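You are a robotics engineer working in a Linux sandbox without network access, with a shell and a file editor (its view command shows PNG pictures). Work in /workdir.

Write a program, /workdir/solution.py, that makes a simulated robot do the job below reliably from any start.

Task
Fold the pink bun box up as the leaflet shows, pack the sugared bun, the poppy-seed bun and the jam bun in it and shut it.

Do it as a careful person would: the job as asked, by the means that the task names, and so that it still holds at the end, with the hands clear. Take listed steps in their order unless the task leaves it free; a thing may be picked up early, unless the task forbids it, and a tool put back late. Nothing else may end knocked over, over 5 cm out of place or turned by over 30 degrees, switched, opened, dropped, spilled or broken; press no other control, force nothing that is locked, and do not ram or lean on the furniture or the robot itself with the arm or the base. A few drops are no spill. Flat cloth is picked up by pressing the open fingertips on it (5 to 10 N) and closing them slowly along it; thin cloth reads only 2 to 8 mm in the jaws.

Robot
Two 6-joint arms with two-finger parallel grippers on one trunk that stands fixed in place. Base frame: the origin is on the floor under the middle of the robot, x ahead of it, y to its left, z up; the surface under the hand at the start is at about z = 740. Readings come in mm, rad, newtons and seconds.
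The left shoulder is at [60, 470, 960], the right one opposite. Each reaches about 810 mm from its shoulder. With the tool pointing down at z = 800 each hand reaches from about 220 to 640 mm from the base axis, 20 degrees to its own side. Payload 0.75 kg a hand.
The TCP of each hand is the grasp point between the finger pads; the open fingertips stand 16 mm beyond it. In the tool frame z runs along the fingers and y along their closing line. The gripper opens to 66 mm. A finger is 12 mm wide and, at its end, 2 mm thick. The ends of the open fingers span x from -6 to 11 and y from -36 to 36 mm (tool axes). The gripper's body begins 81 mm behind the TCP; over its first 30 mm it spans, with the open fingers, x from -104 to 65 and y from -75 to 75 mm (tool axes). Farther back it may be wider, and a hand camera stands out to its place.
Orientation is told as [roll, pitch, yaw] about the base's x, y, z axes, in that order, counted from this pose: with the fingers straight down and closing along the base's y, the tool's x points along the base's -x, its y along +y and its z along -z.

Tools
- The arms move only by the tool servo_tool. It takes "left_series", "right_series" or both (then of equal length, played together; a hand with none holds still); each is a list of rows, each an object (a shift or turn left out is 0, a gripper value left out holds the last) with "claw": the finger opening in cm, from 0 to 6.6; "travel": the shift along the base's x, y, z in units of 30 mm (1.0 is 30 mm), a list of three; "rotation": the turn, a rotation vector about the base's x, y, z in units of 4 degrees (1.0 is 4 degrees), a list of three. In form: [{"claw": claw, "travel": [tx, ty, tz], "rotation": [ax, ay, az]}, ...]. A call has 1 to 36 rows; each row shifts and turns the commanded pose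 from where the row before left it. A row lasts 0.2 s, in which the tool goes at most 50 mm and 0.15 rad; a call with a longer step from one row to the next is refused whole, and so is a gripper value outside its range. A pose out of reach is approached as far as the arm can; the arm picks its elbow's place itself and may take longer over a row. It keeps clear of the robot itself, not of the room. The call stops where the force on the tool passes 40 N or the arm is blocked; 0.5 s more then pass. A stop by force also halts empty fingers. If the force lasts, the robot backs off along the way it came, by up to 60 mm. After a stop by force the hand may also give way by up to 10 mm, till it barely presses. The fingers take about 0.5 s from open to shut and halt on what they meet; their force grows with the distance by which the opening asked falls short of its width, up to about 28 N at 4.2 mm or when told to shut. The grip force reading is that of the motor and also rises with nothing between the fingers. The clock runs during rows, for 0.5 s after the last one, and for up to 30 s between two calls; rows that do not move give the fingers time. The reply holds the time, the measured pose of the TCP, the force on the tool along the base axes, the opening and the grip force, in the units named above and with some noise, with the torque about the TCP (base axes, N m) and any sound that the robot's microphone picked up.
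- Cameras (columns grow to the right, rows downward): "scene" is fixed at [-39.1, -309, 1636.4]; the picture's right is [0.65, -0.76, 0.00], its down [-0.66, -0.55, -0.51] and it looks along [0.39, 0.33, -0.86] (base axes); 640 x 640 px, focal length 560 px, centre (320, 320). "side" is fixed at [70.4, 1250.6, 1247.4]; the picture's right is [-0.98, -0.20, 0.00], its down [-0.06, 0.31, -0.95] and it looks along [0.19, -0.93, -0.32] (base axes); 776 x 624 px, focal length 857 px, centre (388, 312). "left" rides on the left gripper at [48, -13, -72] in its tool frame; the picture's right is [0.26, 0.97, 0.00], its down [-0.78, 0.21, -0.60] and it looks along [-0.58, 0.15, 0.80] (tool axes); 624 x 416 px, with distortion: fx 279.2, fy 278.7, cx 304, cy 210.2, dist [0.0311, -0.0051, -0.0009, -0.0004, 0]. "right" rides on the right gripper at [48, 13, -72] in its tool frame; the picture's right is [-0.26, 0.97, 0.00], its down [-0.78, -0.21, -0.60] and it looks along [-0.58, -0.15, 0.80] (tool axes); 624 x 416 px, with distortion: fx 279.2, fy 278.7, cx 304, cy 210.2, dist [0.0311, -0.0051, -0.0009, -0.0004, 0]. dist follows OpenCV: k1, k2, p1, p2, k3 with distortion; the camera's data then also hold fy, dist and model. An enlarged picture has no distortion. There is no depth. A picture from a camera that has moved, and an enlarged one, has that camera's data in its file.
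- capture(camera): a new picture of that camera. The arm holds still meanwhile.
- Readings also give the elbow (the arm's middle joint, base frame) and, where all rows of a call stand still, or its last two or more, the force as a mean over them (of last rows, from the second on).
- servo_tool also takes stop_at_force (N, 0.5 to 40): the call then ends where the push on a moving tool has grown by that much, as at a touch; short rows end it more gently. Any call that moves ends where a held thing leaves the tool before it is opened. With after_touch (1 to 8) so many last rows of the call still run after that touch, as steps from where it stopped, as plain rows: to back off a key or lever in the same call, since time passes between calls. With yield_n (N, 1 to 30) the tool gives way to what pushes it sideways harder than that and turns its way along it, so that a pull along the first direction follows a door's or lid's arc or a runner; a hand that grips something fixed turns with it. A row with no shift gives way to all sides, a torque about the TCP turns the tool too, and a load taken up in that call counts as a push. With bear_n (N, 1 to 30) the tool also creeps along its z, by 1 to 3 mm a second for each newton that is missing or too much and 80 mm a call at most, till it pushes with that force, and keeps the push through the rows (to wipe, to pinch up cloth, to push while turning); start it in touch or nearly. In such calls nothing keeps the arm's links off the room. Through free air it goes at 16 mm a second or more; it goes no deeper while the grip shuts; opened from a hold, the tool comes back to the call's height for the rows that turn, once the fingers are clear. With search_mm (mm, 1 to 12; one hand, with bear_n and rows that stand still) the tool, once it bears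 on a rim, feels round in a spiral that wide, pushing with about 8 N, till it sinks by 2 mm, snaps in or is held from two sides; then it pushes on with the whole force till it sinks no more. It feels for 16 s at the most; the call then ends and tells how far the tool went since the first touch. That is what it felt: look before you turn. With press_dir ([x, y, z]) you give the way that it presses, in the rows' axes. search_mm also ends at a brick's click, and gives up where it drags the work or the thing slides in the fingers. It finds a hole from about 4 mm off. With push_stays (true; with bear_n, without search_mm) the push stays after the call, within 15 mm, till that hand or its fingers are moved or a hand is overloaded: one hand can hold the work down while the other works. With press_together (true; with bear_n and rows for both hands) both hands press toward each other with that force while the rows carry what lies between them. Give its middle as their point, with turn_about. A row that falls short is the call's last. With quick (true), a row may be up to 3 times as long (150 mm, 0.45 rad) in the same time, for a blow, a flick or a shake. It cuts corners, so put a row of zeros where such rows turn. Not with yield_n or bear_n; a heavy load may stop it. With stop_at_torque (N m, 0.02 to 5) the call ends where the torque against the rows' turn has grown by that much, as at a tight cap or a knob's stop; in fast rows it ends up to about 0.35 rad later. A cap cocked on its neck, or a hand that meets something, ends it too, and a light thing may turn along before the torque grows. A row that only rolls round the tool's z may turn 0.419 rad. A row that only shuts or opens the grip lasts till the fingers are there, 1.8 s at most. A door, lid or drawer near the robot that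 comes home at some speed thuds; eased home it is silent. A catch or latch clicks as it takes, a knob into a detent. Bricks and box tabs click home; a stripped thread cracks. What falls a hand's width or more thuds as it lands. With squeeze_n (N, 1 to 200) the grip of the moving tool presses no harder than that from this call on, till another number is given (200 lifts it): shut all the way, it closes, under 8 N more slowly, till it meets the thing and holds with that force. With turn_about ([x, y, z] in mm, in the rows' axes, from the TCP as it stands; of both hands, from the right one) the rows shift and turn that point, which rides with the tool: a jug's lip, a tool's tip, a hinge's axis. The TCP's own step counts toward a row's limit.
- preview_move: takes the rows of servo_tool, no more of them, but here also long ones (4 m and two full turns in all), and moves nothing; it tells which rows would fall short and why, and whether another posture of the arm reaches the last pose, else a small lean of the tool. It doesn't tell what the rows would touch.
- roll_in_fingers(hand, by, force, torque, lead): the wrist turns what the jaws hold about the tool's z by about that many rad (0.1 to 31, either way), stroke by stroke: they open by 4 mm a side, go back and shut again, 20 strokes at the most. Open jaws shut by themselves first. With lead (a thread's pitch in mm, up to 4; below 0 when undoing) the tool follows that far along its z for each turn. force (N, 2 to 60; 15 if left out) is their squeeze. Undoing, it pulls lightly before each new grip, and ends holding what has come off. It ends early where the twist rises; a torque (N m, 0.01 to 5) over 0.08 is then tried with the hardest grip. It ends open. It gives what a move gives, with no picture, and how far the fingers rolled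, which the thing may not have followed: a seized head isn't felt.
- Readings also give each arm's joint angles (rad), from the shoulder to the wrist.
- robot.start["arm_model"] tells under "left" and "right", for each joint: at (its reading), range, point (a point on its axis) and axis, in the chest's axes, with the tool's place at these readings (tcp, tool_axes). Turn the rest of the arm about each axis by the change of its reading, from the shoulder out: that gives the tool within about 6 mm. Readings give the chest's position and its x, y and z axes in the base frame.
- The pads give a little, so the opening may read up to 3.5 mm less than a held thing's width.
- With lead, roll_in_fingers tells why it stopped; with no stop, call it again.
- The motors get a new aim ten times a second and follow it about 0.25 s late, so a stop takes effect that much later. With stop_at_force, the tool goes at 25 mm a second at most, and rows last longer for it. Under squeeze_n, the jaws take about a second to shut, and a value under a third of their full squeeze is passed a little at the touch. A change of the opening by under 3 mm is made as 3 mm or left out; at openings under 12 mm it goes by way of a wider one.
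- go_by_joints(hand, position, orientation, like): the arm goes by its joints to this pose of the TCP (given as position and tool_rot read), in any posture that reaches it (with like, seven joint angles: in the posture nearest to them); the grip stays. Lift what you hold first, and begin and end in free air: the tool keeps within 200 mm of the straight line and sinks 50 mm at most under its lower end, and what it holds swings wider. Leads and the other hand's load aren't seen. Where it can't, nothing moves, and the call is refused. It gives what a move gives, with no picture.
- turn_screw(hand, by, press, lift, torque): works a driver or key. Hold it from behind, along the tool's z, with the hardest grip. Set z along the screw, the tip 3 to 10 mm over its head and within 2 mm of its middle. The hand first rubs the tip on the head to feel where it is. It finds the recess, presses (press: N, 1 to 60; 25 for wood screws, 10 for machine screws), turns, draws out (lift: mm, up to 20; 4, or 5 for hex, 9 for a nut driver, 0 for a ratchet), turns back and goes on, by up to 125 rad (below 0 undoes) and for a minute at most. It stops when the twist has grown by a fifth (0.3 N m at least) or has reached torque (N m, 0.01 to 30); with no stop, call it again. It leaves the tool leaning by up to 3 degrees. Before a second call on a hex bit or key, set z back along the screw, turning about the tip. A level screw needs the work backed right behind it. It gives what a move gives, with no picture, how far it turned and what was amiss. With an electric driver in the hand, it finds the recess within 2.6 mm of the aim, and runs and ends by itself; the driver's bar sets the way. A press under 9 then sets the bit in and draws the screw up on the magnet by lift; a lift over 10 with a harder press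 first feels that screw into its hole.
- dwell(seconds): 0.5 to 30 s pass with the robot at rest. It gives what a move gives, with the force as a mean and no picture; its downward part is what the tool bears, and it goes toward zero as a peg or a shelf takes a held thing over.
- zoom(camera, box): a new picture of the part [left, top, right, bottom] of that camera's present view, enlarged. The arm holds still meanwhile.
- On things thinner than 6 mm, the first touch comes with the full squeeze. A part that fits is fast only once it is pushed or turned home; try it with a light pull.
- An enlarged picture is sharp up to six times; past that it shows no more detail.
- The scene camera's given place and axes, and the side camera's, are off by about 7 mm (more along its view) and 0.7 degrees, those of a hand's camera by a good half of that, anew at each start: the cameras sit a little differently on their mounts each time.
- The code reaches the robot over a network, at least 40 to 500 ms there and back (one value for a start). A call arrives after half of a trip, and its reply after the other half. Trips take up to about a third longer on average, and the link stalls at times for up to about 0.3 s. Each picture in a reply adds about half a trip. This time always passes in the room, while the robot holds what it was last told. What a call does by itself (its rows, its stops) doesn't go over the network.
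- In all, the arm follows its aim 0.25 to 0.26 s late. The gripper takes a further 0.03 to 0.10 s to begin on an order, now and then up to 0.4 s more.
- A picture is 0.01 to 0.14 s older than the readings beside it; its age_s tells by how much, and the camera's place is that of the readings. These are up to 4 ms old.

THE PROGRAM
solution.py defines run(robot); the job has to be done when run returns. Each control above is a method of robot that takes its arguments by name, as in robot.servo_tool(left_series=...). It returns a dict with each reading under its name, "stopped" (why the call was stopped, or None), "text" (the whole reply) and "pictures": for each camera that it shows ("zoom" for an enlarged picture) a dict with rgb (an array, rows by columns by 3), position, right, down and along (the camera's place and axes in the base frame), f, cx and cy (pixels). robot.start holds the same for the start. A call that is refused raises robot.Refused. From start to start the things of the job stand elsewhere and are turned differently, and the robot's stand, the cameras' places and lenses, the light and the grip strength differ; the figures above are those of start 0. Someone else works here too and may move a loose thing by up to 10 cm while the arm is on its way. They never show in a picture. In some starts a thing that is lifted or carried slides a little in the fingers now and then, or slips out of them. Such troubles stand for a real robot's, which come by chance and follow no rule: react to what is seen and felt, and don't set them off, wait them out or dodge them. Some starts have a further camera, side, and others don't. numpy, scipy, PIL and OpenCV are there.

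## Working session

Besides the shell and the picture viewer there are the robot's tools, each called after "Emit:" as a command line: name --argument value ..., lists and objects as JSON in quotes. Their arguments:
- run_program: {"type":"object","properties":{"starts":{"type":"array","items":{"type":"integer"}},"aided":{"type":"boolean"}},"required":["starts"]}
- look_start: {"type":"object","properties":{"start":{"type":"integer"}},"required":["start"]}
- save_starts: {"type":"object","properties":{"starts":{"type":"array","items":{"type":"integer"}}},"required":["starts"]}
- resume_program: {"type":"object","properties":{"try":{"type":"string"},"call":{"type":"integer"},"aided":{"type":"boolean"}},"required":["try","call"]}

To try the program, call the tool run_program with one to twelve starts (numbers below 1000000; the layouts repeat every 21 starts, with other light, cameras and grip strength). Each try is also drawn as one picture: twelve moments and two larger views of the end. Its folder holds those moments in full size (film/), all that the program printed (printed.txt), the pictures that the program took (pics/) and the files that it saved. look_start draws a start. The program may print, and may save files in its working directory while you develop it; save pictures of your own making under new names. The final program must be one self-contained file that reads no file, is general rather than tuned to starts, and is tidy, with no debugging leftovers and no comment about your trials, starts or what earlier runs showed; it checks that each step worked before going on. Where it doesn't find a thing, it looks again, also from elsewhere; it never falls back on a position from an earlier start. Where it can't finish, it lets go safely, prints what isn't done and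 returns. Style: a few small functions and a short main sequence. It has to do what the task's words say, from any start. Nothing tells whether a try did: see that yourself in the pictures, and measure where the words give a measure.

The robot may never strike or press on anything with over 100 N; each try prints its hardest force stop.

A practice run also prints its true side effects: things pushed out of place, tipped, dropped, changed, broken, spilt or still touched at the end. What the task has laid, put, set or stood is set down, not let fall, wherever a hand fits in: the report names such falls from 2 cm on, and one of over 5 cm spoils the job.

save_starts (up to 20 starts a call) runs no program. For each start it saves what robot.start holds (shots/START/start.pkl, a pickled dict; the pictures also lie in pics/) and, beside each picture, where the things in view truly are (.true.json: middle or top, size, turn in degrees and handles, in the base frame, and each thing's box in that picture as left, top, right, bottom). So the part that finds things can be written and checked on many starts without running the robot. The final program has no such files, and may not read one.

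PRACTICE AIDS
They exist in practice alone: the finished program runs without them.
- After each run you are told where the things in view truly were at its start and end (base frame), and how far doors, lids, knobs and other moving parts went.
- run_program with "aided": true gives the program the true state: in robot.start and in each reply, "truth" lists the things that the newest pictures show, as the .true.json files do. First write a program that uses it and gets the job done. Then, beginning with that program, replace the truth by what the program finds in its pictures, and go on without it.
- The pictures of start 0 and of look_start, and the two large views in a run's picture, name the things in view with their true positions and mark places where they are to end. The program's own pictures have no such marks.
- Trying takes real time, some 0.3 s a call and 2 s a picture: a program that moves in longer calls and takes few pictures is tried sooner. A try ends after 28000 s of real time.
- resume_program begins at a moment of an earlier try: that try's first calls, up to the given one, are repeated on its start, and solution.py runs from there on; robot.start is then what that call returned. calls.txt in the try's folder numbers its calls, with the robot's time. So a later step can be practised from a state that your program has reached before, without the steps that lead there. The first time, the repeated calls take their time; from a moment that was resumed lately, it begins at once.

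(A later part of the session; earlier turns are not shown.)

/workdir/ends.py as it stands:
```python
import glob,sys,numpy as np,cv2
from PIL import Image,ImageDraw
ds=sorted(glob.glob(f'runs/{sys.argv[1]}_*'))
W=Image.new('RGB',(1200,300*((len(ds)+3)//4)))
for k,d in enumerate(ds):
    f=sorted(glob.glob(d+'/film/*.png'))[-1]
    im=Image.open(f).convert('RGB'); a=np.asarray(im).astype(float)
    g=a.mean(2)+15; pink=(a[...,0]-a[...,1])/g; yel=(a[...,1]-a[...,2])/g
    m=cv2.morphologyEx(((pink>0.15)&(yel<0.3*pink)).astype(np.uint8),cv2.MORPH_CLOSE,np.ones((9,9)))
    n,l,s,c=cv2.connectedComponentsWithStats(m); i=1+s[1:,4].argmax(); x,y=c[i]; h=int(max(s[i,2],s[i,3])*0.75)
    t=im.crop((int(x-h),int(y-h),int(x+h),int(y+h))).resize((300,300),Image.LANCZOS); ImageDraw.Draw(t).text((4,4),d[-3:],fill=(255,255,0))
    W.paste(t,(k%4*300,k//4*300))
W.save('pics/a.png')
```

Emit:
run_program --starts '[333,334,335,336,337,338,339,340,341,342,343,344]'

```text
start 333: the program ran to its end; ended at 1775 s after 950 calls; force stops 0; side effects: none; picture: runs/122_start333/film.png
truly, at the start (base frame, mm): pink bun box middle [386.0, 114.0, 741.0], turned -123.0 degrees; sugared bun middle [573.0, -300.0, 762.0], turned -127.0 degrees; pink bun box inside top [390.0, 112.0, 742.0], turned -123.0 degrees; poppy-seed bun middle [505.0, -249.0, 762.0], turned -57.0 degrees; jam bun middle [436.0, -199.0, 762.0], turned 13.0 degrees; pink bun box right front ear middle [248.0, 52.0, 741.0], turned to -0.0 degrees (shut 90.0, open 0.0); pink bun box right inner wall middle [277.0, -57.0, 741.0], turned to 0.0 degrees (shut 90.0, open 0.0); pink bun box right outer wall middle [313.0, -1.0, 741.0], turned to -0.0 degrees (shut 90.0, open 0.0); pink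 bun box right wall top middle [295.0, -29.0, 741.0], turned to 0.0 degrees (shut 90.0, open 0.0); pink bun box front wall middle [316.0, 160.0, 741.0], turned to 0.0 degrees (shut 90.0, open 0.0); pink bun box right back ear middle [388.0, -37.0, 741.0], turned to 0.0 degrees (shut 90.0, open 0.0); pink bun box right lid wing middle [464.0, -78.0, 741.0], turned to 0.0 degrees (shut 90.0, open 0.0); pink bun box back wall middle [458.0, 69.0, 741.0], turned to -0.0 degrees (shut 90.0, open 0.0); bun platter middle [505.0, -249.0, 745.0], turned 53.0 degrees; pink bun box left front ear middle [385.0, 266.0, 741.0], turned to -0.0 degrees (shut 90.0, open 0.0); pink bun box left outer wall middle [460.0, 230.0, 741.0], turned to -0.0 degrees (shut 90.0, open 0.0)
truly, at the end (base frame, mm): pink bun box middle [352.0, 45.0, 741.0], turned -90.0 degrees; sugared bun middle [373.0, 104.0, 754.0], turned -113.0 degrees; pink bun box inside top [356.0, 45.0, 742.0], turned -90.0 degrees; poppy-seed bun middle [372.0, -14.0, 754.0], turned -61.0 degrees; jam bun middle [355.0, 47.0, 754.0], turned 9.0 degrees
truly, parts that move: pink bun box right front ear turns from 90 (shut) to 0 (open) degrees: -0 at the start, -23 to 172 on the way, 89.5 at the end; pink bun box right inner wall turns from 90 (shut) to 0 (open) degrees: 0 at the start, -0.2 to 155.9 on the way, 88.8 at the end; pink bun box right outer wall turns from 90 (shut) to 0 (open) degrees: -0 at the start, -0.2 to 90.4 on the way, 89.6 at the end; pink bun box right wall top turns from 90 (shut) to 0 (open) degrees: 0 at the start, -0.4 to 92.2 on the way, 90.5 at the end; pink bun box front wall turns from 90 (shut) to 0 (open) degrees: 0 at the start, 0 to 148.2 on the way, 89.2 at the end; pink bun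 box right back ear turns from 90 (shut) to 0 (open) degrees: 0 at the start, 0 to 166.2 on the way, 89.5 at the end; pink bun box right lid wing turns from 90 (shut) to 0 (open) degrees: 0 at the start, 0 to 172 on the way, 103.2 at the end; pink bun box back wall turns from 90 (shut) to 0 (open) degrees: -0 at the start, -0.1 to 91.2 on the way, 91.2 at the end
The box is folded, packed and shut.

start 334: the program ran to its end; ended at 1544 s after 856 calls; force stops 0; side effects: none; picture: runs/122_start334/film.png
truly, at the start (base frame, mm): pink bun box middle [432.0, 194.0, 741.0], turned -78.0 degrees; sugared bun middle [608.0, -232.0, 762.0], turned 172.0 degrees; pink bun box inside top [436.0, 195.0, 742.0], turned -78.0 degrees; poppy-seed bun middle [619.0, -148.0, 762.0], turned -118.0 degrees; jam bun middle [631.0, -63.0, 762.0], turned -48.0 degrees; kefir maker middle [550.0, -810.0, 767.0], turned -90.0 degrees; kefir jar lid middle [520.0, -638.0, 747.0], turned 90.0 degrees; cherry kefir jar middle [535.0, -985.0, 775.0], turned -90.0 degrees; kefir jar lid middle [602.0, -638.0, 747.0], turned 90.0 degrees; kefir jar lid middle [520.0, -560.0, 747.0], turned 90.0 degrees; pink bun box front wall middle [349.0, 176.0, 741.0], turned to 0.0 degrees (shut 90.0, open 0.0); pink bun box right front ear middle [377.0, 53.0, 741.0], turned to -0.0 degrees (shut 90.0, open 0.0); apricot kefir jar middle [620.0, -985.0, 775.0], turned -90.0 degrees; kefir jar lid middle [602.0, -560.0, 747.0], turned 90.0 degrees; pink bun box left front ear middle [324.0, 301.0, 741.0], turned to -0.0 degrees (shut 90.0, open 0.0); pink bun box right outer wall middle [461.0, 60.0, 741.0], turned to -0.0 degrees (shut 90.0, open 0.0)
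truly, at the end (base frame, mm): pink bun box middle [352.0, 50.0, 741.0], turned -90.0 degrees; sugared bun middle [372.0, 112.0, 754.0], turned 171.0 degrees; pink bun box inside top [356.0, 50.0, 742.0], turned -90.0 degrees; poppy-seed bun middle [372.0, -8.0, 754.0], turned -120.0 degrees; jam bun middle [347.0, 51.0, 754.0], turned -66.0 degrees
truly, parts that move: pink bun box front wall turns from 90 (shut) to 0 (open) degrees: 0 at the start, 0 to 149.9 on the way, 89.2 at the end; pink bun box right front ear turns from 90 (shut) to 0 (open) degrees: -0 at the start, -27.7 to 169.2 on the way, 89.5 at the end; pink bun box left front ear turns from 90 (shut) to 0 (open) degrees: -0 at the start, -27.7 to 172 on the way, 89.5 at the end; pink bun box right outer wall turns from 90 (shut) to 0 (open) degrees: -0 at the start, -0.1 to 90.4 on the way, 89.6 at the end; pink bun box left outer wall turns from 90 (shut) to 0 (open) degrees: -0 at the start, -0.2 to 90.4 on the way, 89.6 at the end; pink bun box left wall top turns from 90 (shut) to 0 (open) degrees: 0 at the start, -0.1 to 87.3 on the way, 85.8 at the end; pink bun box left inner wall turns from 90 (shut) to 0 (open) degrees: 0 at the start, 0 to 155.7 on the way, 93.3 at the end; pink bun box back wall turns from 90 (shut) to 0 (open) degrees: -0 at the start, -0.1 to 91.2 on the way, 91.1 at the end
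The box is folded, packed and shut.

start 335: the program ran to its end; ended at 1711 s after 944 calls; force stops 0; side effects: none; picture: runs/122_start335/film.png
truly, at the start (base frame, mm): pink bun box middle [344.0, 169.0, 741.0], turned -115.0 degrees; sugared bun middle [554.0, -178.0, 762.0], turned -34.0 degrees; pink bun box inside top [348.0, 167.0, 742.0], turned -115.0 degrees; poppy-seed bun middle [507.0, -249.0, 762.0], turned 36.0 degrees; jam bun middle [460.0, -320.0, 762.0], turned 106.0 degrees; pink bun box right outer wall middle [287.0, 44.0, 741.0], turned to -0.0 degrees (shut 90.0, open 0.0); pink bun box right wall top middle [273.0, 14.0, 741.0], turned to 0.0 degrees (shut 90.0, open 0.0); bun platter middle [507.0, -249.0, 745.0], turned 146.0 degrees; pink bun box right front ear middle [216.0, 88.0, 741.0], turned to -0.0 degrees (shut 90.0, open 0.0); pink bun box right inner wall middle [259.0, -16.0, 741.0], turned to 0.0 degrees (shut 90.0, open 0.0); pink bun box right back ear middle [366.0, 19.0, 741.0], turned to 0.0 degrees (shut 90.0, open 0.0); pink bun box front wall middle [268.0, 204.0, 741.0], turned to 0.0 degrees (shut 90.0, open 0.0); pink bun box back wall middle [421.0, 133.0, 741.0], turned to -0.0 degrees (shut 90.0, open 0.0); pink bun box right lid wing middle [447.0, -12.0, 741.0], turned to 0.0 degrees (shut 90.0, open 0.0); pink bun box lid middle [497.0, 98.0, 741.0], turned to -0.0 degrees (shut 90.0, open 0.0); pink bun box left front ear middle [322.0, 319.0, 741.0], turned to -0.0 degrees (shut 90.0, open 0.0)
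truly, at the end (base frame, mm): pink bun box middle [351.0, 48.0, 741.0], turned -89.0 degrees; sugared bun middle [368.0, 109.0, 754.0], turned -52.0 degrees; pink bun box inside top [355.0, 48.0, 742.0], turned -89.0 degrees; poppy-seed bun middle [373.0, -12.0, 754.0], turned 21.0 degrees; jam bun middle [351.0, 49.0, 754.0], turned 106.0 degrees; checked towel middle [319.0, 572.0, 760.0], its own corners [[289.0, 641.0, 741.0], [413.0, 591.0, 741.0], [435.0, 497.0, 741.0], [216.0, 552.0, 742.0]], 22% lying open
truly, parts that move: pink bun box right outer wall turns from 90 (shut) to 0 (open) degrees: -0 at the start, -0.1 to 90.4 on the way, 89.6 at the end; pink bun box right wall top turns from 90 (shut) to 0 (open) degrees: 0 at the start, 0 to 89.7 on the way, 88.1 at the end; pink bun box right front ear turns from 90 (shut) to 0 (open) degrees: -0 at the start, -27.7 to 170 on the way, 89.5 at the end; pink bun box right inner wall turns from 90 (shut) to 0 (open) degrees: 0 at the start, -0.6 to 156 on the way, 91.2 at the end; pink bun box right back ear turns from 90 (shut) to 0 (open) degrees: 0 at the start, 0 to 170.5 on the way, 89.5 at the end; pink bun box front wall turns from 90 (shut) to 0 (open) degrees: 0 at the start, 0 to 149.9 on the way, 89.2 at the end; pink bun box back wall turns from 90 (shut) to 0 (open) degrees: -0 at the start, -0.1 to 91.2 on the way, 91.2 at the end; pink bun box right lid wing turns from 90 (shut) to 0 (open) degrees: 0 at the start, 0 to 172 on the way, 103.2 at the end
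The box is folded, packed and shut.

start 336: the program ran to its end; ended at 1901 s after 983 calls; force stops 0; side effects: none; picture: runs/122_start336/film.png
truly, at the start (base frame, mm): pink bun box middle [282.0, 162.0, 741.0], turned -104.0 degrees; sugared bun middle [297.0, -202.0, 762.0], turned 97.0 degrees; pink bun box inside top [286.0, 162.0, 742.0], turned -104.0 degrees; poppy-seed bun middle [381.0, -192.0, 762.0], turned 167.0 degrees; jam bun middle [465.0, -182.0, 762.0], turned -123.0 degrees; bun platter middle [381.0, -192.0, 745.0], turned -83.0 degrees; pink bun box right lid wing middle [417.0, 4.0, 741.0], turned to 0.0 degrees (shut 90.0, open 0.0); pink bun box right back ear middle [332.0, 19.0, 741.0], turned to 0.0 degrees (shut 90.0, open 0.0); pink bun box right inner wall middle [233.0, -35.0, 741.0], turned to 0.0 degrees (shut 90.0, open 0.0); pink bun box right wall top middle [241.0, -3.0, 741.0], turned to 0.0 degrees (shut 90.0, open 0.0); pink bun box back wall middle [364.0, 142.0, 741.0], turned to -0.0 degrees (shut 90.0, open 0.0); pink bun box right outer wall middle [249.0, 30.0, 741.0], turned to -0.0 degrees (shut 90.0, open 0.0); pink bun box lid middle [445.0, 122.0, 741.0], turned to -0.0 degrees (shut 90.0, open 0.0); pink bun box front wall middle [200.0, 183.0, 741.0], turned to 0.0 degrees (shut 90.0, open 0.0); bun box leaflet middle [710.0, -107.0, 883.0], turned -93.0 degrees; pink bun box right front ear middle [171.0, 59.0, 741.0], turned to -0.0 degrees (shut 90.0, open 0.0)
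truly, at the end (base frame, mm): pink bun box middle [338.0, 50.0, 741.0], turned -91.0 degrees; sugared bun middle [354.0, 109.0, 754.0], turned 153.0 degrees; pink bun box inside top [342.0, 50.0, 742.0], turned -91.0 degrees; poppy-seed bun middle [355.0, -8.0, 754.0], turned 164.0 degrees; jam bun middle [336.0, 50.0, 754.0], turned -141.0 degrees; checked towel middle [319.0, 622.0, 760.0], its own corners [[289.0, 691.0, 741.0], [413.0, 641.0, 741.0], [435.0, 547.0, 741.0], [216.0, 602.0, 742.0]], 22% lying open
truly, parts that move: pink bun box right lid wing turns from 90 (shut) to 0 (open) degrees: 0 at the start, 0 to 172 on the way, 103.2 at the end; pink bun box right back ear turns from 90 (shut) to 0 (open) degrees: 0 at the start, 0 to 166.3 on the way, 89.5 at the end; pink bun box right inner wall turns from 90 (shut) to 0 (open) degrees: 0 at the start, -0.6 to 155.7 on the way, 87.6 at the end; pink bun box right wall top turns from 90 (shut) to 0 (open) degrees: 0 at the start, -0.9 to 93.3 on the way, 91.8 at the end; pink bun box back wall turns from 90 (shut) to 0 (open) degrees: -0 at the start, -0.2 to 91.2 on the way, 91.2 at the end; pink bun box right outer wall turns from 90 (shut) to 0 (open) degrees: -0 at the start, -0.2 to 90.5 on the way, 89.6 at the end; pink bun box lid turns from 90 (shut) to 0 (open) degrees: -0 at the start, -6.2 to 91.1 on the way, 91 at the end; pink bun box front wall turns from 90 (shut) to 0 (open) degrees: 0 at the start, 0 to 149.2 on the way, 89.2 at the end
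The box is folded, packed and shut.

start 337: the program ran to its end; ended at 1561 s after 842 calls; force stops 0; side effects: none; picture: runs/122_start337/film.png
truly, at the start (base frame, mm): pink bun box middle [366.0, 112.0, 741.0], turned -69.0 degrees; sugared bun middle [385.0, -185.0, 762.0], turned 82.0 degrees; pink bun box inside top [370.0, 114.0, 742.0], turned -69.0 degrees; poppy-seed bun middle [469.0, -197.0, 762.0], turned 152.0 degrees; jam bun middle [553.0, -209.0, 762.0], turned -138.0 degrees; bun platter middle [469.0, -197.0, 745.0], turned -98.0 degrees; pink bun box back wall middle [445.0, 143.0, 741.0], turned to -0.0 degrees (shut 90.0, open 0.0); pink bun box left back ear middle [398.0, 260.0, 741.0], turned to 0.0 degrees (shut 90.0, open 0.0); pink bun box left outer wall middle [317.0, 240.0, 741.0], turned to -0.0 degrees (shut 90.0, open 0.0); pink bun box front wall middle [287.0, 82.0, 741.0], turned to 0.0 degrees (shut 90.0, open 0.0); pink bun box lid middle [523.0, 172.0, 741.0], turned to -0.0 degrees (shut 90.0, open 0.0); pink bun box right back ear middle [489.0, 23.0, 741.0], turned to 0.0 degrees (shut 90.0, open 0.0); pink bun box left wall top middle [305.0, 271.0, 741.0], turned to 0.0 degrees (shut 90.0, open 0.0); pink bun box right inner wall middle [439.0, -77.0, 741.0], turned to 0.0 degrees (shut 90.0, open 0.0); pink bun box left front ear middle [243.0, 201.0, 741.0], turned to -0.0 degrees (shut 90.0, open 0.0); pink bun box right outer wall middle [415.0, -16.0, 741.0], turned to -0.0 degrees (shut 90.0, open 0.0)
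truly, at the end (base frame, mm): pink bun box middle [345.0, 55.0, 741.0], turned -89.0 degrees; sugared bun middle [367.0, 114.0, 754.0], turned 78.0 degrees; pink bun box inside top [349.0, 55.0, 742.0], turned -89.0 degrees; poppy-seed bun middle [363.0, -5.0, 754.0], turned 150.0 degrees; jam bun middle [347.0, 56.0, 754.0], turned -143.0 degrees
truly, parts that move: pink bun box back wall turns from 90 (shut) to 0 (open) degrees: -0 at the start, -0.2 to 91.2 on the way, 91.2 at the end; pink bun box left back ear turns from 90 (shut) to 0 (open) degrees: 0 at the start, 0 to 169.1 on the way, 89.5 at the end; pink bun box left outer wall turns from 90 (shut) to 0 (open) degrees: -0 at the start, -0.2 to 90.6 on the way, 89.6 at the end; pink bun box front wall turns from 90 (shut) to 0 (open) degrees: 0 at the start, 0 to 151.2 on the way, 89.2 at the end; pink bun box lid turns from 90 (shut) to 0 (open) degrees: -0 at the start, -4.9 to 91.1 on the way, 91 at the end; pink bun box right back ear turns from 90 (shut) to 0 (open) degrees: 0 at the start, 0 to 165.4 on the way, 89.5 at the end; pink bun box left wall top turns from 90 (shut) to 0 (open) degrees: 0 at the start, -0.5 to 87.3 on the way, 85.8 at the end; pink bun box right inner wall turns from 90 (shut) to 0 (open) degrees: 0 at the start, -0.4 to 155.9 on the way, 89.1 at the end
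The box is folded, packed and shut.

start 338: the program ran to its end; ended at 1500 s after 823 calls; force stops 0; side effects: none; picture: runs/122_start338/film.png
truly, at the start (base frame, mm): pink bun box middle [312.0, 71.0, 741.0], turned -63.0 degrees; sugared bun middle [445.0, -251.0, 762.0], turned 23.0 degrees; pink bun box inside top [316.0, 72.0, 742.0], turned -63.0 degrees; poppy-seed bun middle [478.0, -330.0, 762.0], turned 93.0 degrees; jam bun middle [511.0, -408.0, 762.0], turned 163.0 degrees; pink bun box right outer wall middle [374.0, -52.0, 741.0], turned to -0.0 degrees (shut 90.0, open 0.0); pink bun box back wall middle [388.0, 109.0, 741.0], turned to -0.0 degrees (shut 90.0, open 0.0); pink bun box right back ear middle [443.0, -6.0, 741.0], turned to 0.0 degrees (shut 90.0, open 0.0); pink bun box right wall top middle [389.0, -82.0, 741.0], turned to 0.0 degrees (shut 90.0, open 0.0); pink bun box front wall middle [237.0, 33.0, 741.0], turned to 0.0 degrees (shut 90.0, open 0.0); pink bun box right front ear middle [295.0, -80.0, 741.0], turned to -0.0 degrees (shut 90.0, open 0.0); pink bun box right inner wall middle [404.0, -111.0, 741.0], turned to 0.0 degrees (shut 90.0, open 0.0); bun platter middle [478.0, -330.0, 745.0], turned -157.0 degrees; pink bun box right lid wing middle [517.0, 39.0, 741.0], turned to 0.0 degrees (shut 90.0, open 0.0); pink bun box lid middle [462.0, 146.0, 741.0], turned to -0.0 degrees (shut 90.0, open 0.0); pink bun box left outer wall middle [251.0, 193.0, 741.0], turned to -0.0 degrees (shut 90.0, open 0.0)
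truly, at the end (base frame, mm): pink bun box middle [344.0, 51.0, 741.0], turned -89.0 degrees; sugared bun middle [364.0, 111.0, 754.0], turned 16.0 degrees; pink bun box inside top [348.0, 51.0, 742.0], turned -89.0 degrees; poppy-seed bun middle [366.0, -9.0, 754.0], turned 104.0 degrees; jam bun middle [347.0, 51.0, 754.0], turned 174.0 degrees
truly, parts that move: pink bun box right outer wall turns from 90 (shut) to 0 (open) degrees: -0 at the start, -0.1 to 90.4 on the way, 89.6 at the end; pink bun box back wall turns from 90 (shut) to 0 (open) degrees: -0 at the start, -0.1 to 91.2 on the way, 91.2 at the end; pink bun box right back ear turns from 90 (shut) to 0 (open) degrees: 0 at the start, 0 to 167.5 on the way, 89.5 at the end; pink bun box right wall top turns from 90 (shut) to 0 (open) degrees: 0 at the start, 0 to 91 on the way, 89.3 at the end; pink bun box front wall turns from 90 (shut) to 0 (open) degrees: 0 at the start, 0 to 150.8 on the way, 89.2 at the end; pink bun box right front ear turns from 90 (shut) to 0 (open) degrees: -0 at the start, -29.3 to 168.3 on the way, 89.5 at the end; pink bun box right inner wall turns from 90 (shut) to 0 (open) degrees: 0 at the start, -0.7 to 155.9 on the way, 90 at the end; pink bun box right lid wing turns from 90 (shut) to 0 (open) degrees: 0 at the start, 0 to 172 on the way, 103.2 at the end
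The box is folded, packed and shut.

start 339: the program ran to its end; ended at 1704 s after 959 calls; force stops 0; side effects: none; picture: runs/122_start339/film.png
truly, at the start (base frame, mm): pink bun box middle [382.0, 265.0, 741.0], turned -87.0 degrees; sugared bun middle [379.0, -98.0, 762.0], turned 72.0 degrees; pink bun box inside top [386.0, 265.0, 742.0], turned -87.0 degrees; poppy-seed bun middle [460.0, -124.0, 762.0], turned 142.0 degrees; jam bun middle [541.0, -149.0, 762.0], turned -148.0 degrees; pink bun box right outer wall middle [388.0, 128.0, 741.0], turned to -0.0 degrees (shut 90.0, open 0.0); pink bun box right front ear middle [305.0, 134.0, 741.0], turned to -0.0 degrees (shut 90.0, open 0.0); pink bun box right wall top middle [390.0, 95.0, 741.0], turned to 0.0 degrees (shut 90.0, open 0.0); pink bun box front wall middle [298.0, 261.0, 741.0], turned to 0.0 degrees (shut 90.0, open 0.0); pink bun box right back ear middle [471.0, 142.0, 741.0], turned to 0.0 degrees (shut 90.0, open 0.0); pink bun box back wall middle [466.0, 269.0, 741.0], turned to -0.0 degrees (shut 90.0, open 0.0); pink bun box right inner wall middle [391.0, 62.0, 741.0], turned to 0.0 degrees (shut 90.0, open 0.0); pink bun box right lid wing middle [556.0, 152.0, 741.0], turned to 0.0 degrees (shut 90.0, open 0.0); pink bun box lid middle [550.0, 273.0, 741.0], turned to -0.0 degrees (shut 90.0, open 0.0); pink bun box left outer wall middle [375.0, 402.0, 741.0], turned to -0.0 degrees (shut 90.0, open 0.0); pink bun box left front ear middle [293.0, 388.0, 741.0], turned to -0.0 degrees (shut 90.0, open 0.0)
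truly, at the end (base frame, mm): pink bun box middle [346.0, 61.0, 741.0], turned -92.0 degrees; sugared bun middle [370.0, 121.0, 754.0], turned 67.0 degrees; pink bun box inside top [350.0, 61.0, 742.0], turned -92.0 degrees; poppy-seed bun middle [364.0, 4.0, 754.0], turned 138.0 degrees; jam bun middle [348.0, 64.0, 754.0], turned -157.0 degrees; checked towel middle [369.0, 672.0, 760.0], its own corners [[339.0, 741.0, 741.0], [463.0, 691.0, 741.0], [485.0, 597.0, 741.0], [266.0, 652.0, 742.0]], 22% lying open
truly, parts that move: pink bun box right outer wall turns from 90 (shut) to 0 (open) degrees: -0 at the start, -0.2 to 90.5 on the way, 89.6 at the end; pink bun box right front ear turns from 90 (shut) to 0 (open) degrees: -0 at the start, -37.5 to 168.6 on the way, 89.5 at the end; pink bun box right wall top turns from 90 (shut) to 0 (open) degrees: 0 at the start, -0.1 to 91.6 on the way, 89.5 at the end; pink bun box front wall turns from 90 (shut) to 0 (open) degrees: 0 at the start, 0 to 151.3 on the way, 89.3 at the end; pink bun box right back ear turns from 90 (shut) to 0 (open) degrees: 0 at the start, 0 to 172 on the way, 89.5 at the end; pink bun box back wall turns from 90 (shut) to 0 (open) degrees: -0 at the start, -0.1 to 91.2 on the way, 91 at the end; pink bun box right inner wall turns from 90 (shut) to 0 (open) degrees: 0 at the start, -0.6 to 155.8 on the way, 89.8 at the end; pink bun box right lid wing turns from 90 (shut) to 0 (open) degrees: 0 at the start, 0 to 172 on the way, 103.2 at the end
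The box is folded, packed and shut.

start 340: the program ran to its end; ended at 1988 s after 1107 calls; force stops 1, the hardest at 40 N; side effects: none; picture: runs/122_start340/film.png
truly, at the start (base frame, mm): pink bun box middle [337.0, 69.0, 741.0], turned -129.0 degrees; sugared bun middle [573.0, -305.0, 762.0], turned -120.0 degrees; pink bun box inside top [340.0, 67.0, 742.0], turned -129.0 degrees; poppy-seed bun middle [499.0, -263.0, 762.0], turned -50.0 degrees; jam bun middle [426.0, -220.0, 762.0], turned 20.0 degrees; pink bun box back wall middle [403.0, 17.0, 741.0], turned to -0.0 degrees (shut 90.0, open 0.0); pink bun box front wall middle [271.0, 122.0, 741.0], turned to -0.0 degrees (shut 90.0, open 0.0); pink bun box right outer wall middle [251.0, -38.0, 741.0], turned to -0.0 degrees (shut 90.0, open 0.0); pink bun box right back ear middle [322.0, -81.0, 741.0], turned to -0.0 degrees (shut 90.0, open 0.0); pink bun box lid middle [468.0, -35.0, 741.0], turned to 0.0 degrees (shut 90.0, open 0.0); pink bun box left back ear middle [480.0, 117.0, 741.0], turned to -0.0 degrees (shut 90.0, open 0.0); pink bun box left outer wall middle [422.0, 177.0, 741.0], turned to -0.0 degrees (shut 90.0, open 0.0); pink bun box right front ear middle [193.0, 22.0, 741.0], turned to -0.0 degrees (shut 90.0, open 0.0); pink bun box right wall top middle [230.0, -64.0, 741.0], turned to 0.0 degrees (shut 90.0, open 0.0); pink bun box left front ear middle [351.0, 220.0, 741.0], turned to -0.0 degrees (shut 90.0, open 0.0); pink bun box right lid wing middle [393.0, -130.0, 741.0], turned to -0.0 degrees (shut 90.0, open 0.0)
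truly, at the end (base frame, mm): pink bun box middle [355.0, 51.0, 741.0], turned -89.0 degrees; sugared bun middle [376.0, 111.0, 754.0], turned -126.0 degrees; pink bun box inside top [359.0, 51.0, 742.0], turned -89.0 degrees; poppy-seed bun middle [377.0, -7.0, 754.0], turned -53.0 degrees; jam bun middle [360.0, 51.0, 754.0], turned 17.0 degrees; checked towel middle [319.0, 521.0, 760.0], its own corners [[289.0, 591.0, 741.0], [413.0, 541.0, 741.0], [438.0, 448.0, 741.0], [216.0, 502.0, 742.0]], 23% lying open
truly, parts that move: pink bun box back wall turns from 90 (shut) to 0 (open) degrees: -0 at the start, -0.1 to 91.2 on the way, 90.8 at the end; pink bun box front wall turns from 90 (shut) to 0 (open) degrees: -0 at the start, -0 to 148.2 on the way, 89.4 at the end; pink bun box right outer wall turns from 90 (shut) to 0 (open) degrees: -0 at the start, -0.1 to 90.4 on the way, 89.6 at the end; pink bun box right back ear turns from 90 (shut) to 0 (open) degrees: -0 at the start, -0 to 167.8 on the way, 89.5 at the end; pink bun box lid turns from 90 (shut) to 0 (open) degrees: 0 at the start, -4.9 to 91.5 on the way, 91.5 at the end; pink bun box left back ear turns from 90 (shut) to 0 (open) degrees: -0 at the start, -0 to 168.5 on the way, 89.5 at the end; pink bun box left outer wall turns from 90 (shut) to 0 (open) degrees: -0 at the start, -0.3 to 90.4 on the way, 89.6 at the end; pink bun box right front ear turns from 90 (shut) to 0 (open) degrees: -0 at the start, -24.6 to 170.3 on the way, 89.5 at the end
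The box is folded, packed and shut.

start 341: the program ran to its end; ended at 1537 s after 816 calls; force stops 0; side effects: none; picture: runs/122_start341/film.png
truly, at the start (base frame, mm): pink bun box middle [301.0, 163.0, 741.0], turned -117.0 degrees; sugared bun middle [413.0, -176.0, 762.0], turned 8.0 degrees; pink bun box inside top [305.0, 161.0, 742.0], turned -117.0 degrees; poppy-seed bun middle [426.0, -260.0, 762.0], turned 78.0 degrees; jam bun middle [438.0, -344.0, 762.0], turned 148.0 degrees; bun platter middle [426.0, -260.0, 745.0], turned -172.0 degrees; pink bun box right outer wall middle [239.0, 41.0, 741.0], turned to -0.0 degrees (shut 90.0, open 0.0); pink bun box right back ear middle [318.0, 12.0, 741.0], turned to 0.0 degrees (shut 90.0, open 0.0); pink bun box back wall middle [377.0, 125.0, 741.0], turned to -0.0 degrees (shut 90.0, open 0.0); bun box leaflet middle [653.0, -151.0, 883.0], turned -104.0 degrees; pink bun box right wall top middle [224.0, 11.0, 741.0], turned to 0.0 degrees (shut 90.0, open 0.0); pink bun box right front ear middle [170.0, 87.0, 741.0], turned to -0.0 degrees (shut 90.0, open 0.0); pink bun box front wall middle [226.0, 201.0, 741.0], turned to 0.0 degrees (shut 90.0, open 0.0); pink bun box right inner wall middle [209.0, -18.0, 741.0], turned to 0.0 degrees (shut 90.0, open 0.0); kefir jar lid middle [452.0, -532.0, 747.0], turned 90.0 degrees; pink bun box right lid wing middle [397.0, -21.0, 741.0], turned to 0.0 degrees (shut 90.0, open 0.0)
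truly, at the end (base frame, mm): pink bun box middle [346.0, 59.0, 741.0], turned -91.0 degrees; sugared bun middle [368.0, 119.0, 754.0], turned -11.0 degrees; pink bun box inside top [350.0, 59.0, 742.0], turned -91.0 degrees; poppy-seed bun middle [362.0, 2.0, 754.0], turned 90.0 degrees; jam bun middle [349.0, 61.0, 754.0], turned 145.0 degrees; checked towel middle [319.0, 572.0, 760.0], its own corners [[289.0, 641.0, 741.0], [413.0, 591.0, 741.0], [435.0, 497.0, 741.0], [216.0, 552.0, 742.0]], 22% lying open
truly, parts that move: pink bun box right outer wall turns from 90 (shut) to 0 (open) degrees: -0 at the start, -0.2 to 90.4 on the way, 89.6 at the end; pink bun box right back ear turns from 90 (shut) to 0 (open) degrees: 0 at the start, 0 to 168.2 on the way, 89.5 at the end; pink bun box back wall turns from 90 (shut) to 0 (open) degrees: -0 at the start, -0.2 to 91.2 on the way, 91.1 at the end; pink bun box right wall top turns from 90 (shut) to 0 (open) degrees: 0 at the start, -0.5 to 89.8 on the way, 87.2 at the end; pink bun box right front ear turns from 90 (shut) to 0 (open) degrees: -0 at the start, -27.7 to 171.4 on the way, 89.5 at the end; pink bun box front wall turns from 90 (shut) to 0 (open) degrees: 0 at the start, 0 to 149.8 on the way, 89.3 at the end; pink bun box right inner wall turns from 90 (shut) to 0 (open) degrees: 0 at the start, -0.2 to 155.8 on the way, 92.1 at the end; pink bun box right lid wing turns from 90 (shut) to 0 (open) degrees: 0 at the start, 0 to 172 on the way, 103.2 at the end
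The box is folded, packed and shut.

start 342: the program ran to its end; ended at 1881 s after 867 calls; force stops 0; side effects: none; picture: runs/122_start342/film.png
truly, at the start (base frame, mm): pink bun box middle [376.0, 36.0, 741.0], turned -103.0 degrees; sugared bun middle [561.0, -217.0, 762.0], turned -29.0 degrees; pink bun box inside top [380.0, 35.0, 742.0], turned -103.0 degrees; poppy-seed bun middle [520.0, -292.0, 762.0], turned 41.0 degrees; jam bun middle [479.0, -367.0, 762.0], turned 111.0 degrees; bun platter middle [520.0, -292.0, 745.0], turned 151.0 degrees; pink bun box right inner wall middle [331.0, -162.0, 741.0], turned to 0.0 degrees (shut 90.0, open 0.0); pink bun box front wall middle [294.0, 55.0, 741.0], turned to 0.0 degrees (shut 90.0, open 0.0); pink bun box right wall top middle [338.0, -130.0, 741.0], turned to 0.0 degrees (shut 90.0, open 0.0); pink bun box right front ear middle [267.0, -69.0, 741.0], turned to -0.0 degrees (shut 90.0, open 0.0); pink bun box right back ear middle [429.0, -106.0, 741.0], turned to 0.0 degrees (shut 90.0, open 0.0); pink bun box right lid wing middle [514.0, -119.0, 741.0], turned to 0.0 degrees (shut 90.0, open 0.0); pink bun box right outer wall middle [346.0, -97.0, 741.0], turned to -0.0 degrees (shut 90.0, open 0.0); kefir jar lid middle [470.0, -582.0, 747.0], turned 90.0 degrees; pink bun box left front ear middle [323.0, 178.0, 741.0], turned to -0.0 degrees (shut 90.0, open 0.0); pink bun box back wall middle [458.0, 18.0, 741.0], turned to -0.0 degrees (shut 90.0, open 0.0)
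truly, at the end (base frame, mm): pink bun box middle [360.0, 47.0, 741.0], turned -96.0 degrees; sugared bun middle [387.0, 102.0, 754.0], turned -56.0 degrees; pink bun box inside top [364.0, 46.0, 742.0], turned -96.0 degrees; poppy-seed bun middle [372.0, -12.0, 754.0], turned 74.0 degrees; jam bun middle [363.0, 47.0, 754.0], turned 98.0 degrees
truly, parts that move: pink bun box right inner wall turns from 90 (shut) to 0 (open) degrees: 0 at the start, 0 to 155.7 on the way, 87.1 at the end; pink bun box front wall turns from 90 (shut) to 0 (open) degrees: 0 at the start, 0 to 150.1 on the way, 89.3 at the end; pink bun box right wall top turns from 90 (shut) to 0 (open) degrees: 0 at the start, -0.2 to 94.1 on the way, 92.2 at the end; pink bun box right front ear turns from 90 (shut) to 0 (open) degrees: -0 at the start, -27.7 to 172 on the way, 89.5 at the end; pink bun box right back ear turns from 90 (shut) to 0 (open) degrees: 0 at the start, 0 to 168.3 on the way, 89.5 at the end; pink bun box right lid wing turns from 90 (shut) to 0 (open) degrees: 0 at the start, 0 to 172 on the way, 103.2 at the end; pink bun box right outer wall turns from 90 (shut) to 0 (open) degrees: -0 at the start, -0.1 to 90.4 on the way, 89.6 at the end; pink bun box left front ear turns from 90 (shut) to 0 (open) degrees: -0 at the start, -27.7 to 171.4 on the way, 89.5 at the end
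The box is folded, packed and shut.

start 343: the program ran to its end; ended at 1906 s after 1002 calls; force stops 0; side effects: none; picture: runs/122_start343/film.png
truly, at the start (base frame, mm): pink bun box middle [310.0, 30.0, 741.0], turned -107.0 degrees; sugared bun middle [400.0, -179.0, 763.0], turned 73.0 degrees; pink bun box inside top [314.0, 28.0, 742.0], turned -107.0 degrees; poppy-seed bun middle [482.0, -204.0, 763.0], turned 143.0 degrees; jam bun middle [563.0, -228.0, 763.0], turned -147.0 degrees; bun platter middle [482.0, -203.0, 746.0], turned -107.0 degrees; pink bun box right lid wing middle [435.0, -136.0, 741.0], turned to -0.1 degrees (shut 90.0, open 0.0); pink bun box right back ear middle [351.0, -116.0, 741.0], turned to -0.0 degrees (shut 90.0, open 0.0); pink bun box right inner wall middle [249.0, -164.0, 741.0], turned to -0.0 degrees (shut 90.0, open 0.0); pink bun box front wall middle [229.0, 55.0, 741.0], turned to 0.0 degrees (shut 90.0, open 0.0); pink bun box right wall top middle [259.0, -133.0, 741.0], turned to -0.0 degrees (shut 90.0, open 0.0); pink bun box left front ear middle [269.0, 176.0, 741.0], turned to 0.0 degrees (shut 90.0, open 0.0); pink bun box right outer wall middle [269.0, -101.0, 741.0], turned to 0.0 degrees (shut 90.0, open 0.0); kefir jar lid middle [370.0, -532.0, 747.0], turned 90.0 degrees; pink bun box left outer wall middle [351.0, 160.0, 741.0], turned to -0.0 degrees (shut 90.0, open 0.0); kefir jar lid middle [452.0, -532.0, 747.0], turned 90.0 degrees
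truly, at the end (base frame, mm): pink bun box middle [343.0, 66.0, 741.0], turned -90.0 degrees; sugared bun middle [368.0, 127.0, 754.0], turned 26.0 degrees; pink bun box inside top [347.0, 66.0, 742.0], turned -90.0 degrees; poppy-seed bun middle [364.0, 5.0, 754.0], turned 128.0 degrees; jam bun middle [348.0, 66.0, 754.0], turned -157.0 degrees; checked towel middle [319.0, 572.0, 760.0], its own corners [[289.0, 641.0, 741.0], [413.0, 591.0, 741.0], [435.0, 497.0, 741.0], [216.0, 552.0, 742.0]], 22% lying open
truly, parts that move: pink bun box right lid wing turns from 90 (shut) to 0 (open) degrees: -0.1 at the start, -0.2 to 172 on the way, 102.8 at the end; pink bun box right back ear turns from 90 (shut) to 0 (open) degrees: -0 at the start, -0.1 to 168 on the way, 89.5 at the end; pink bun box right inner wall turns from 90 (shut) to 0 (open) degrees: -0 at the start, -0.3 to 155.8 on the way, 89.1 at the end; pink bun box front wall turns from 90 (shut) to 0 (open) degrees: 0 at the start, 0 to 150.1 on the way, 89.2 at the end; pink bun box right wall top turns from 90 (shut) to 0 (open) degrees: -0 at the start, -0 to 92.1 on the way, 90.3 at the end; pink bun box left front ear turns from 90 (shut) to 0 (open) degrees: 0 at the start, -27.7 to 171.5 on the way, 89.5 at the end; pink bun box right outer wall turns from 90 (shut) to 0 (open) degrees: 0 at the start, -0.2 to 90.3 on the way, 89.6 at the end; pink bun box left outer wall turns from 90 (shut) to 0 (open) degrees: -0 at the start, -0.2 to 90.4 on the way, 89.6 at the end
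The box is folded, packed and shut.

start 344: the program ran to its end; ended at 1743 s after 866 calls; force stops 0; side effects: none; picture: runs/122_start344/film.png
truly, at the start (base frame, mm): pink bun box middle [264.0, 301.0, 741.0], turned -71.0 degrees; sugared bun middle [503.0, -137.0, 762.0], turned -79.0 degrees; pink bun box inside top [268.0, 302.0, 742.0], turned -71.0 degrees; poppy-seed bun middle [419.0, -153.0, 762.0], turned -9.0 degrees; jam bun middle [336.0, -170.0, 762.0], turned 61.0 degrees; bun platter middle [419.0, -153.0, 745.0], turned 101.0 degrees; pink bun box lid middle [423.0, 356.0, 741.0], turned to -0.0 degrees (shut 90.0, open 0.0); pink bun box tuck flap middle [499.0, 383.0, 741.0], turned to -0.0 degrees (shut 90.0, open 0.0); pink bun box back wall middle [344.0, 329.0, 741.0], turned to -0.0 degrees (shut 90.0, open 0.0); pink bun box right lid wing middle [464.0, 243.0, 741.0], turned to 0.0 degrees (shut 90.0, open 0.0); pink bun box left lid wing middle [384.0, 471.0, 741.0], turned to 0.0 degrees (shut 90.0, open 0.0); pink bun box right back ear middle [385.0, 208.0, 741.0], turned to 0.0 degrees (shut 90.0, open 0.0); pink bun box right inner wall middle [332.0, 109.0, 741.0], turned to 0.0 degrees (shut 90.0, open 0.0); pink bun box left back ear middle [301.0, 448.0, 741.0], turned to 0.0 degrees (shut 90.0, open 0.0); pink bun box right wall top middle [321.0, 140.0, 741.0], turned to 0.0 degrees (shut 90.0, open 0.0); pink bun box right outer wall middle [310.0, 171.0, 741.0], turned to -0.0 degrees (shut 90.0, open 0.0)
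truly, at the end (base frame, mm): pink bun box middle [338.0, 69.0, 741.0], turned -88.0 degrees; sugared bun middle [355.0, 126.0, 754.0], turned -83.0 degrees; pink bun box inside top [342.0, 70.0, 742.0], turned -88.0 degrees; poppy-seed bun middle [355.0, 11.0, 754.0], turned -43.0 degrees; jam bun middle [339.0, 68.0, 754.0], turned 57.0 degrees; checked towel middle [319.0, 672.0, 760.0], its own corners [[289.0, 741.0, 741.0], [413.0, 691.0, 741.0], [435.0, 597.0, 741.0], [216.0, 652.0, 742.0]], 22% lying open
truly, parts that move: pink bun box lid turns from 90 (shut) to 0 (open) degrees: -0 at the start, -5.3 to 91.1 on the way, 91 at the end; pink bun box tuck flap turns from 90 (shut) to 0 (open) degrees: -0 at the start, -0 to 114 on the way, 88.6 at the end; pink bun box back wall turns from 90 (shut) to 0 (open) degrees: -0 at the start, -0.1 to 91.2 on the way, 91.2 at the end; pink bun box right lid wing turns from 90 (shut) to 0 (open) degrees: 0 at the start, 0 to 172 on the way, 103.2 at the end; pink bun box left lid wing turns from 90 (shut) to 0 (open) degrees: 0 at the start, 0 to 166.9 on the way, 96.6 at the end; pink bun box right back ear turns from 90 (shut) to 0 (open) degrees: 0 at the start, 0 to 170.4 on the way, 89.5 at the end; pink bun box right inner wall turns from 90 (shut) to 0 (open) degrees: 0 at the start, -0.7 to 155.9 on the way, 90 at the end; pink bun box left back ear turns from 90 (shut) to 0 (open) degrees: 0 at the start, 0 to 166.8 on the way, 89.5 at the end
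The box is folded, packed and shut.
```

```bash
cd /workdir; for r in runs/122_*; do echo "$r: $(cat $r/printed.txt | tail -2 | cut -c1-200)"; done; python3 ends.py 122
```

```text
runs/122_start333: The box is folded, packed and shut.
runs/122_start334: The box is folded, packed and shut.
runs/122_start335: The box is folded, packed and shut.
runs/122_start336: The box is folded, packed and shut.
runs/122_start337: The box is folded, packed and shut.
runs/122_start338: The box is folded, packed and shut.
runs/122_start339: The box is folded, packed and shut.
runs/122_start340: The box is folded, packed and shut.
runs/122_start341: The box is folded, packed and shut.
runs/122_start342: The box is folded, packed and shut.
runs/122_start343: The box is folded, packed and shut.
runs/122_start344: The box is folded, packed and shut.
```

View /workdir/pics/a.png

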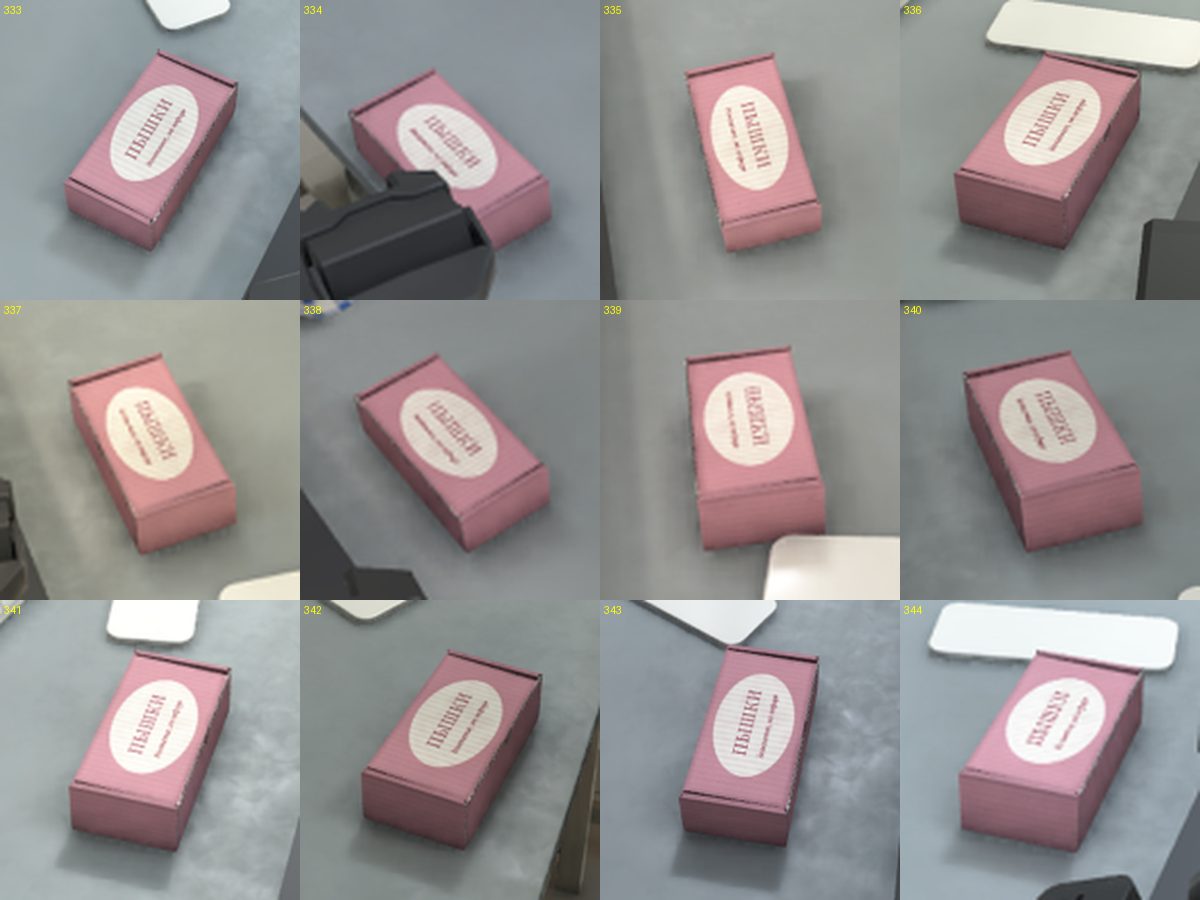

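```bash
cd /workdir && cmp solution.py final_122.py && echo same && wc -l solution.py && ls
```

```text
same
1830 solution.py
__pycache__
b.sh
dev
dev_096
dev_105
dev_112
dev_122
ends.py
final.py
final_105.py
final_114.py
final_122.py
last.sh
lg.sh
mk.sh
mont.py
old
ph.sh
pics
runs
short.sh
shots
sm.sh
solution.py
start0
tr.sh
```

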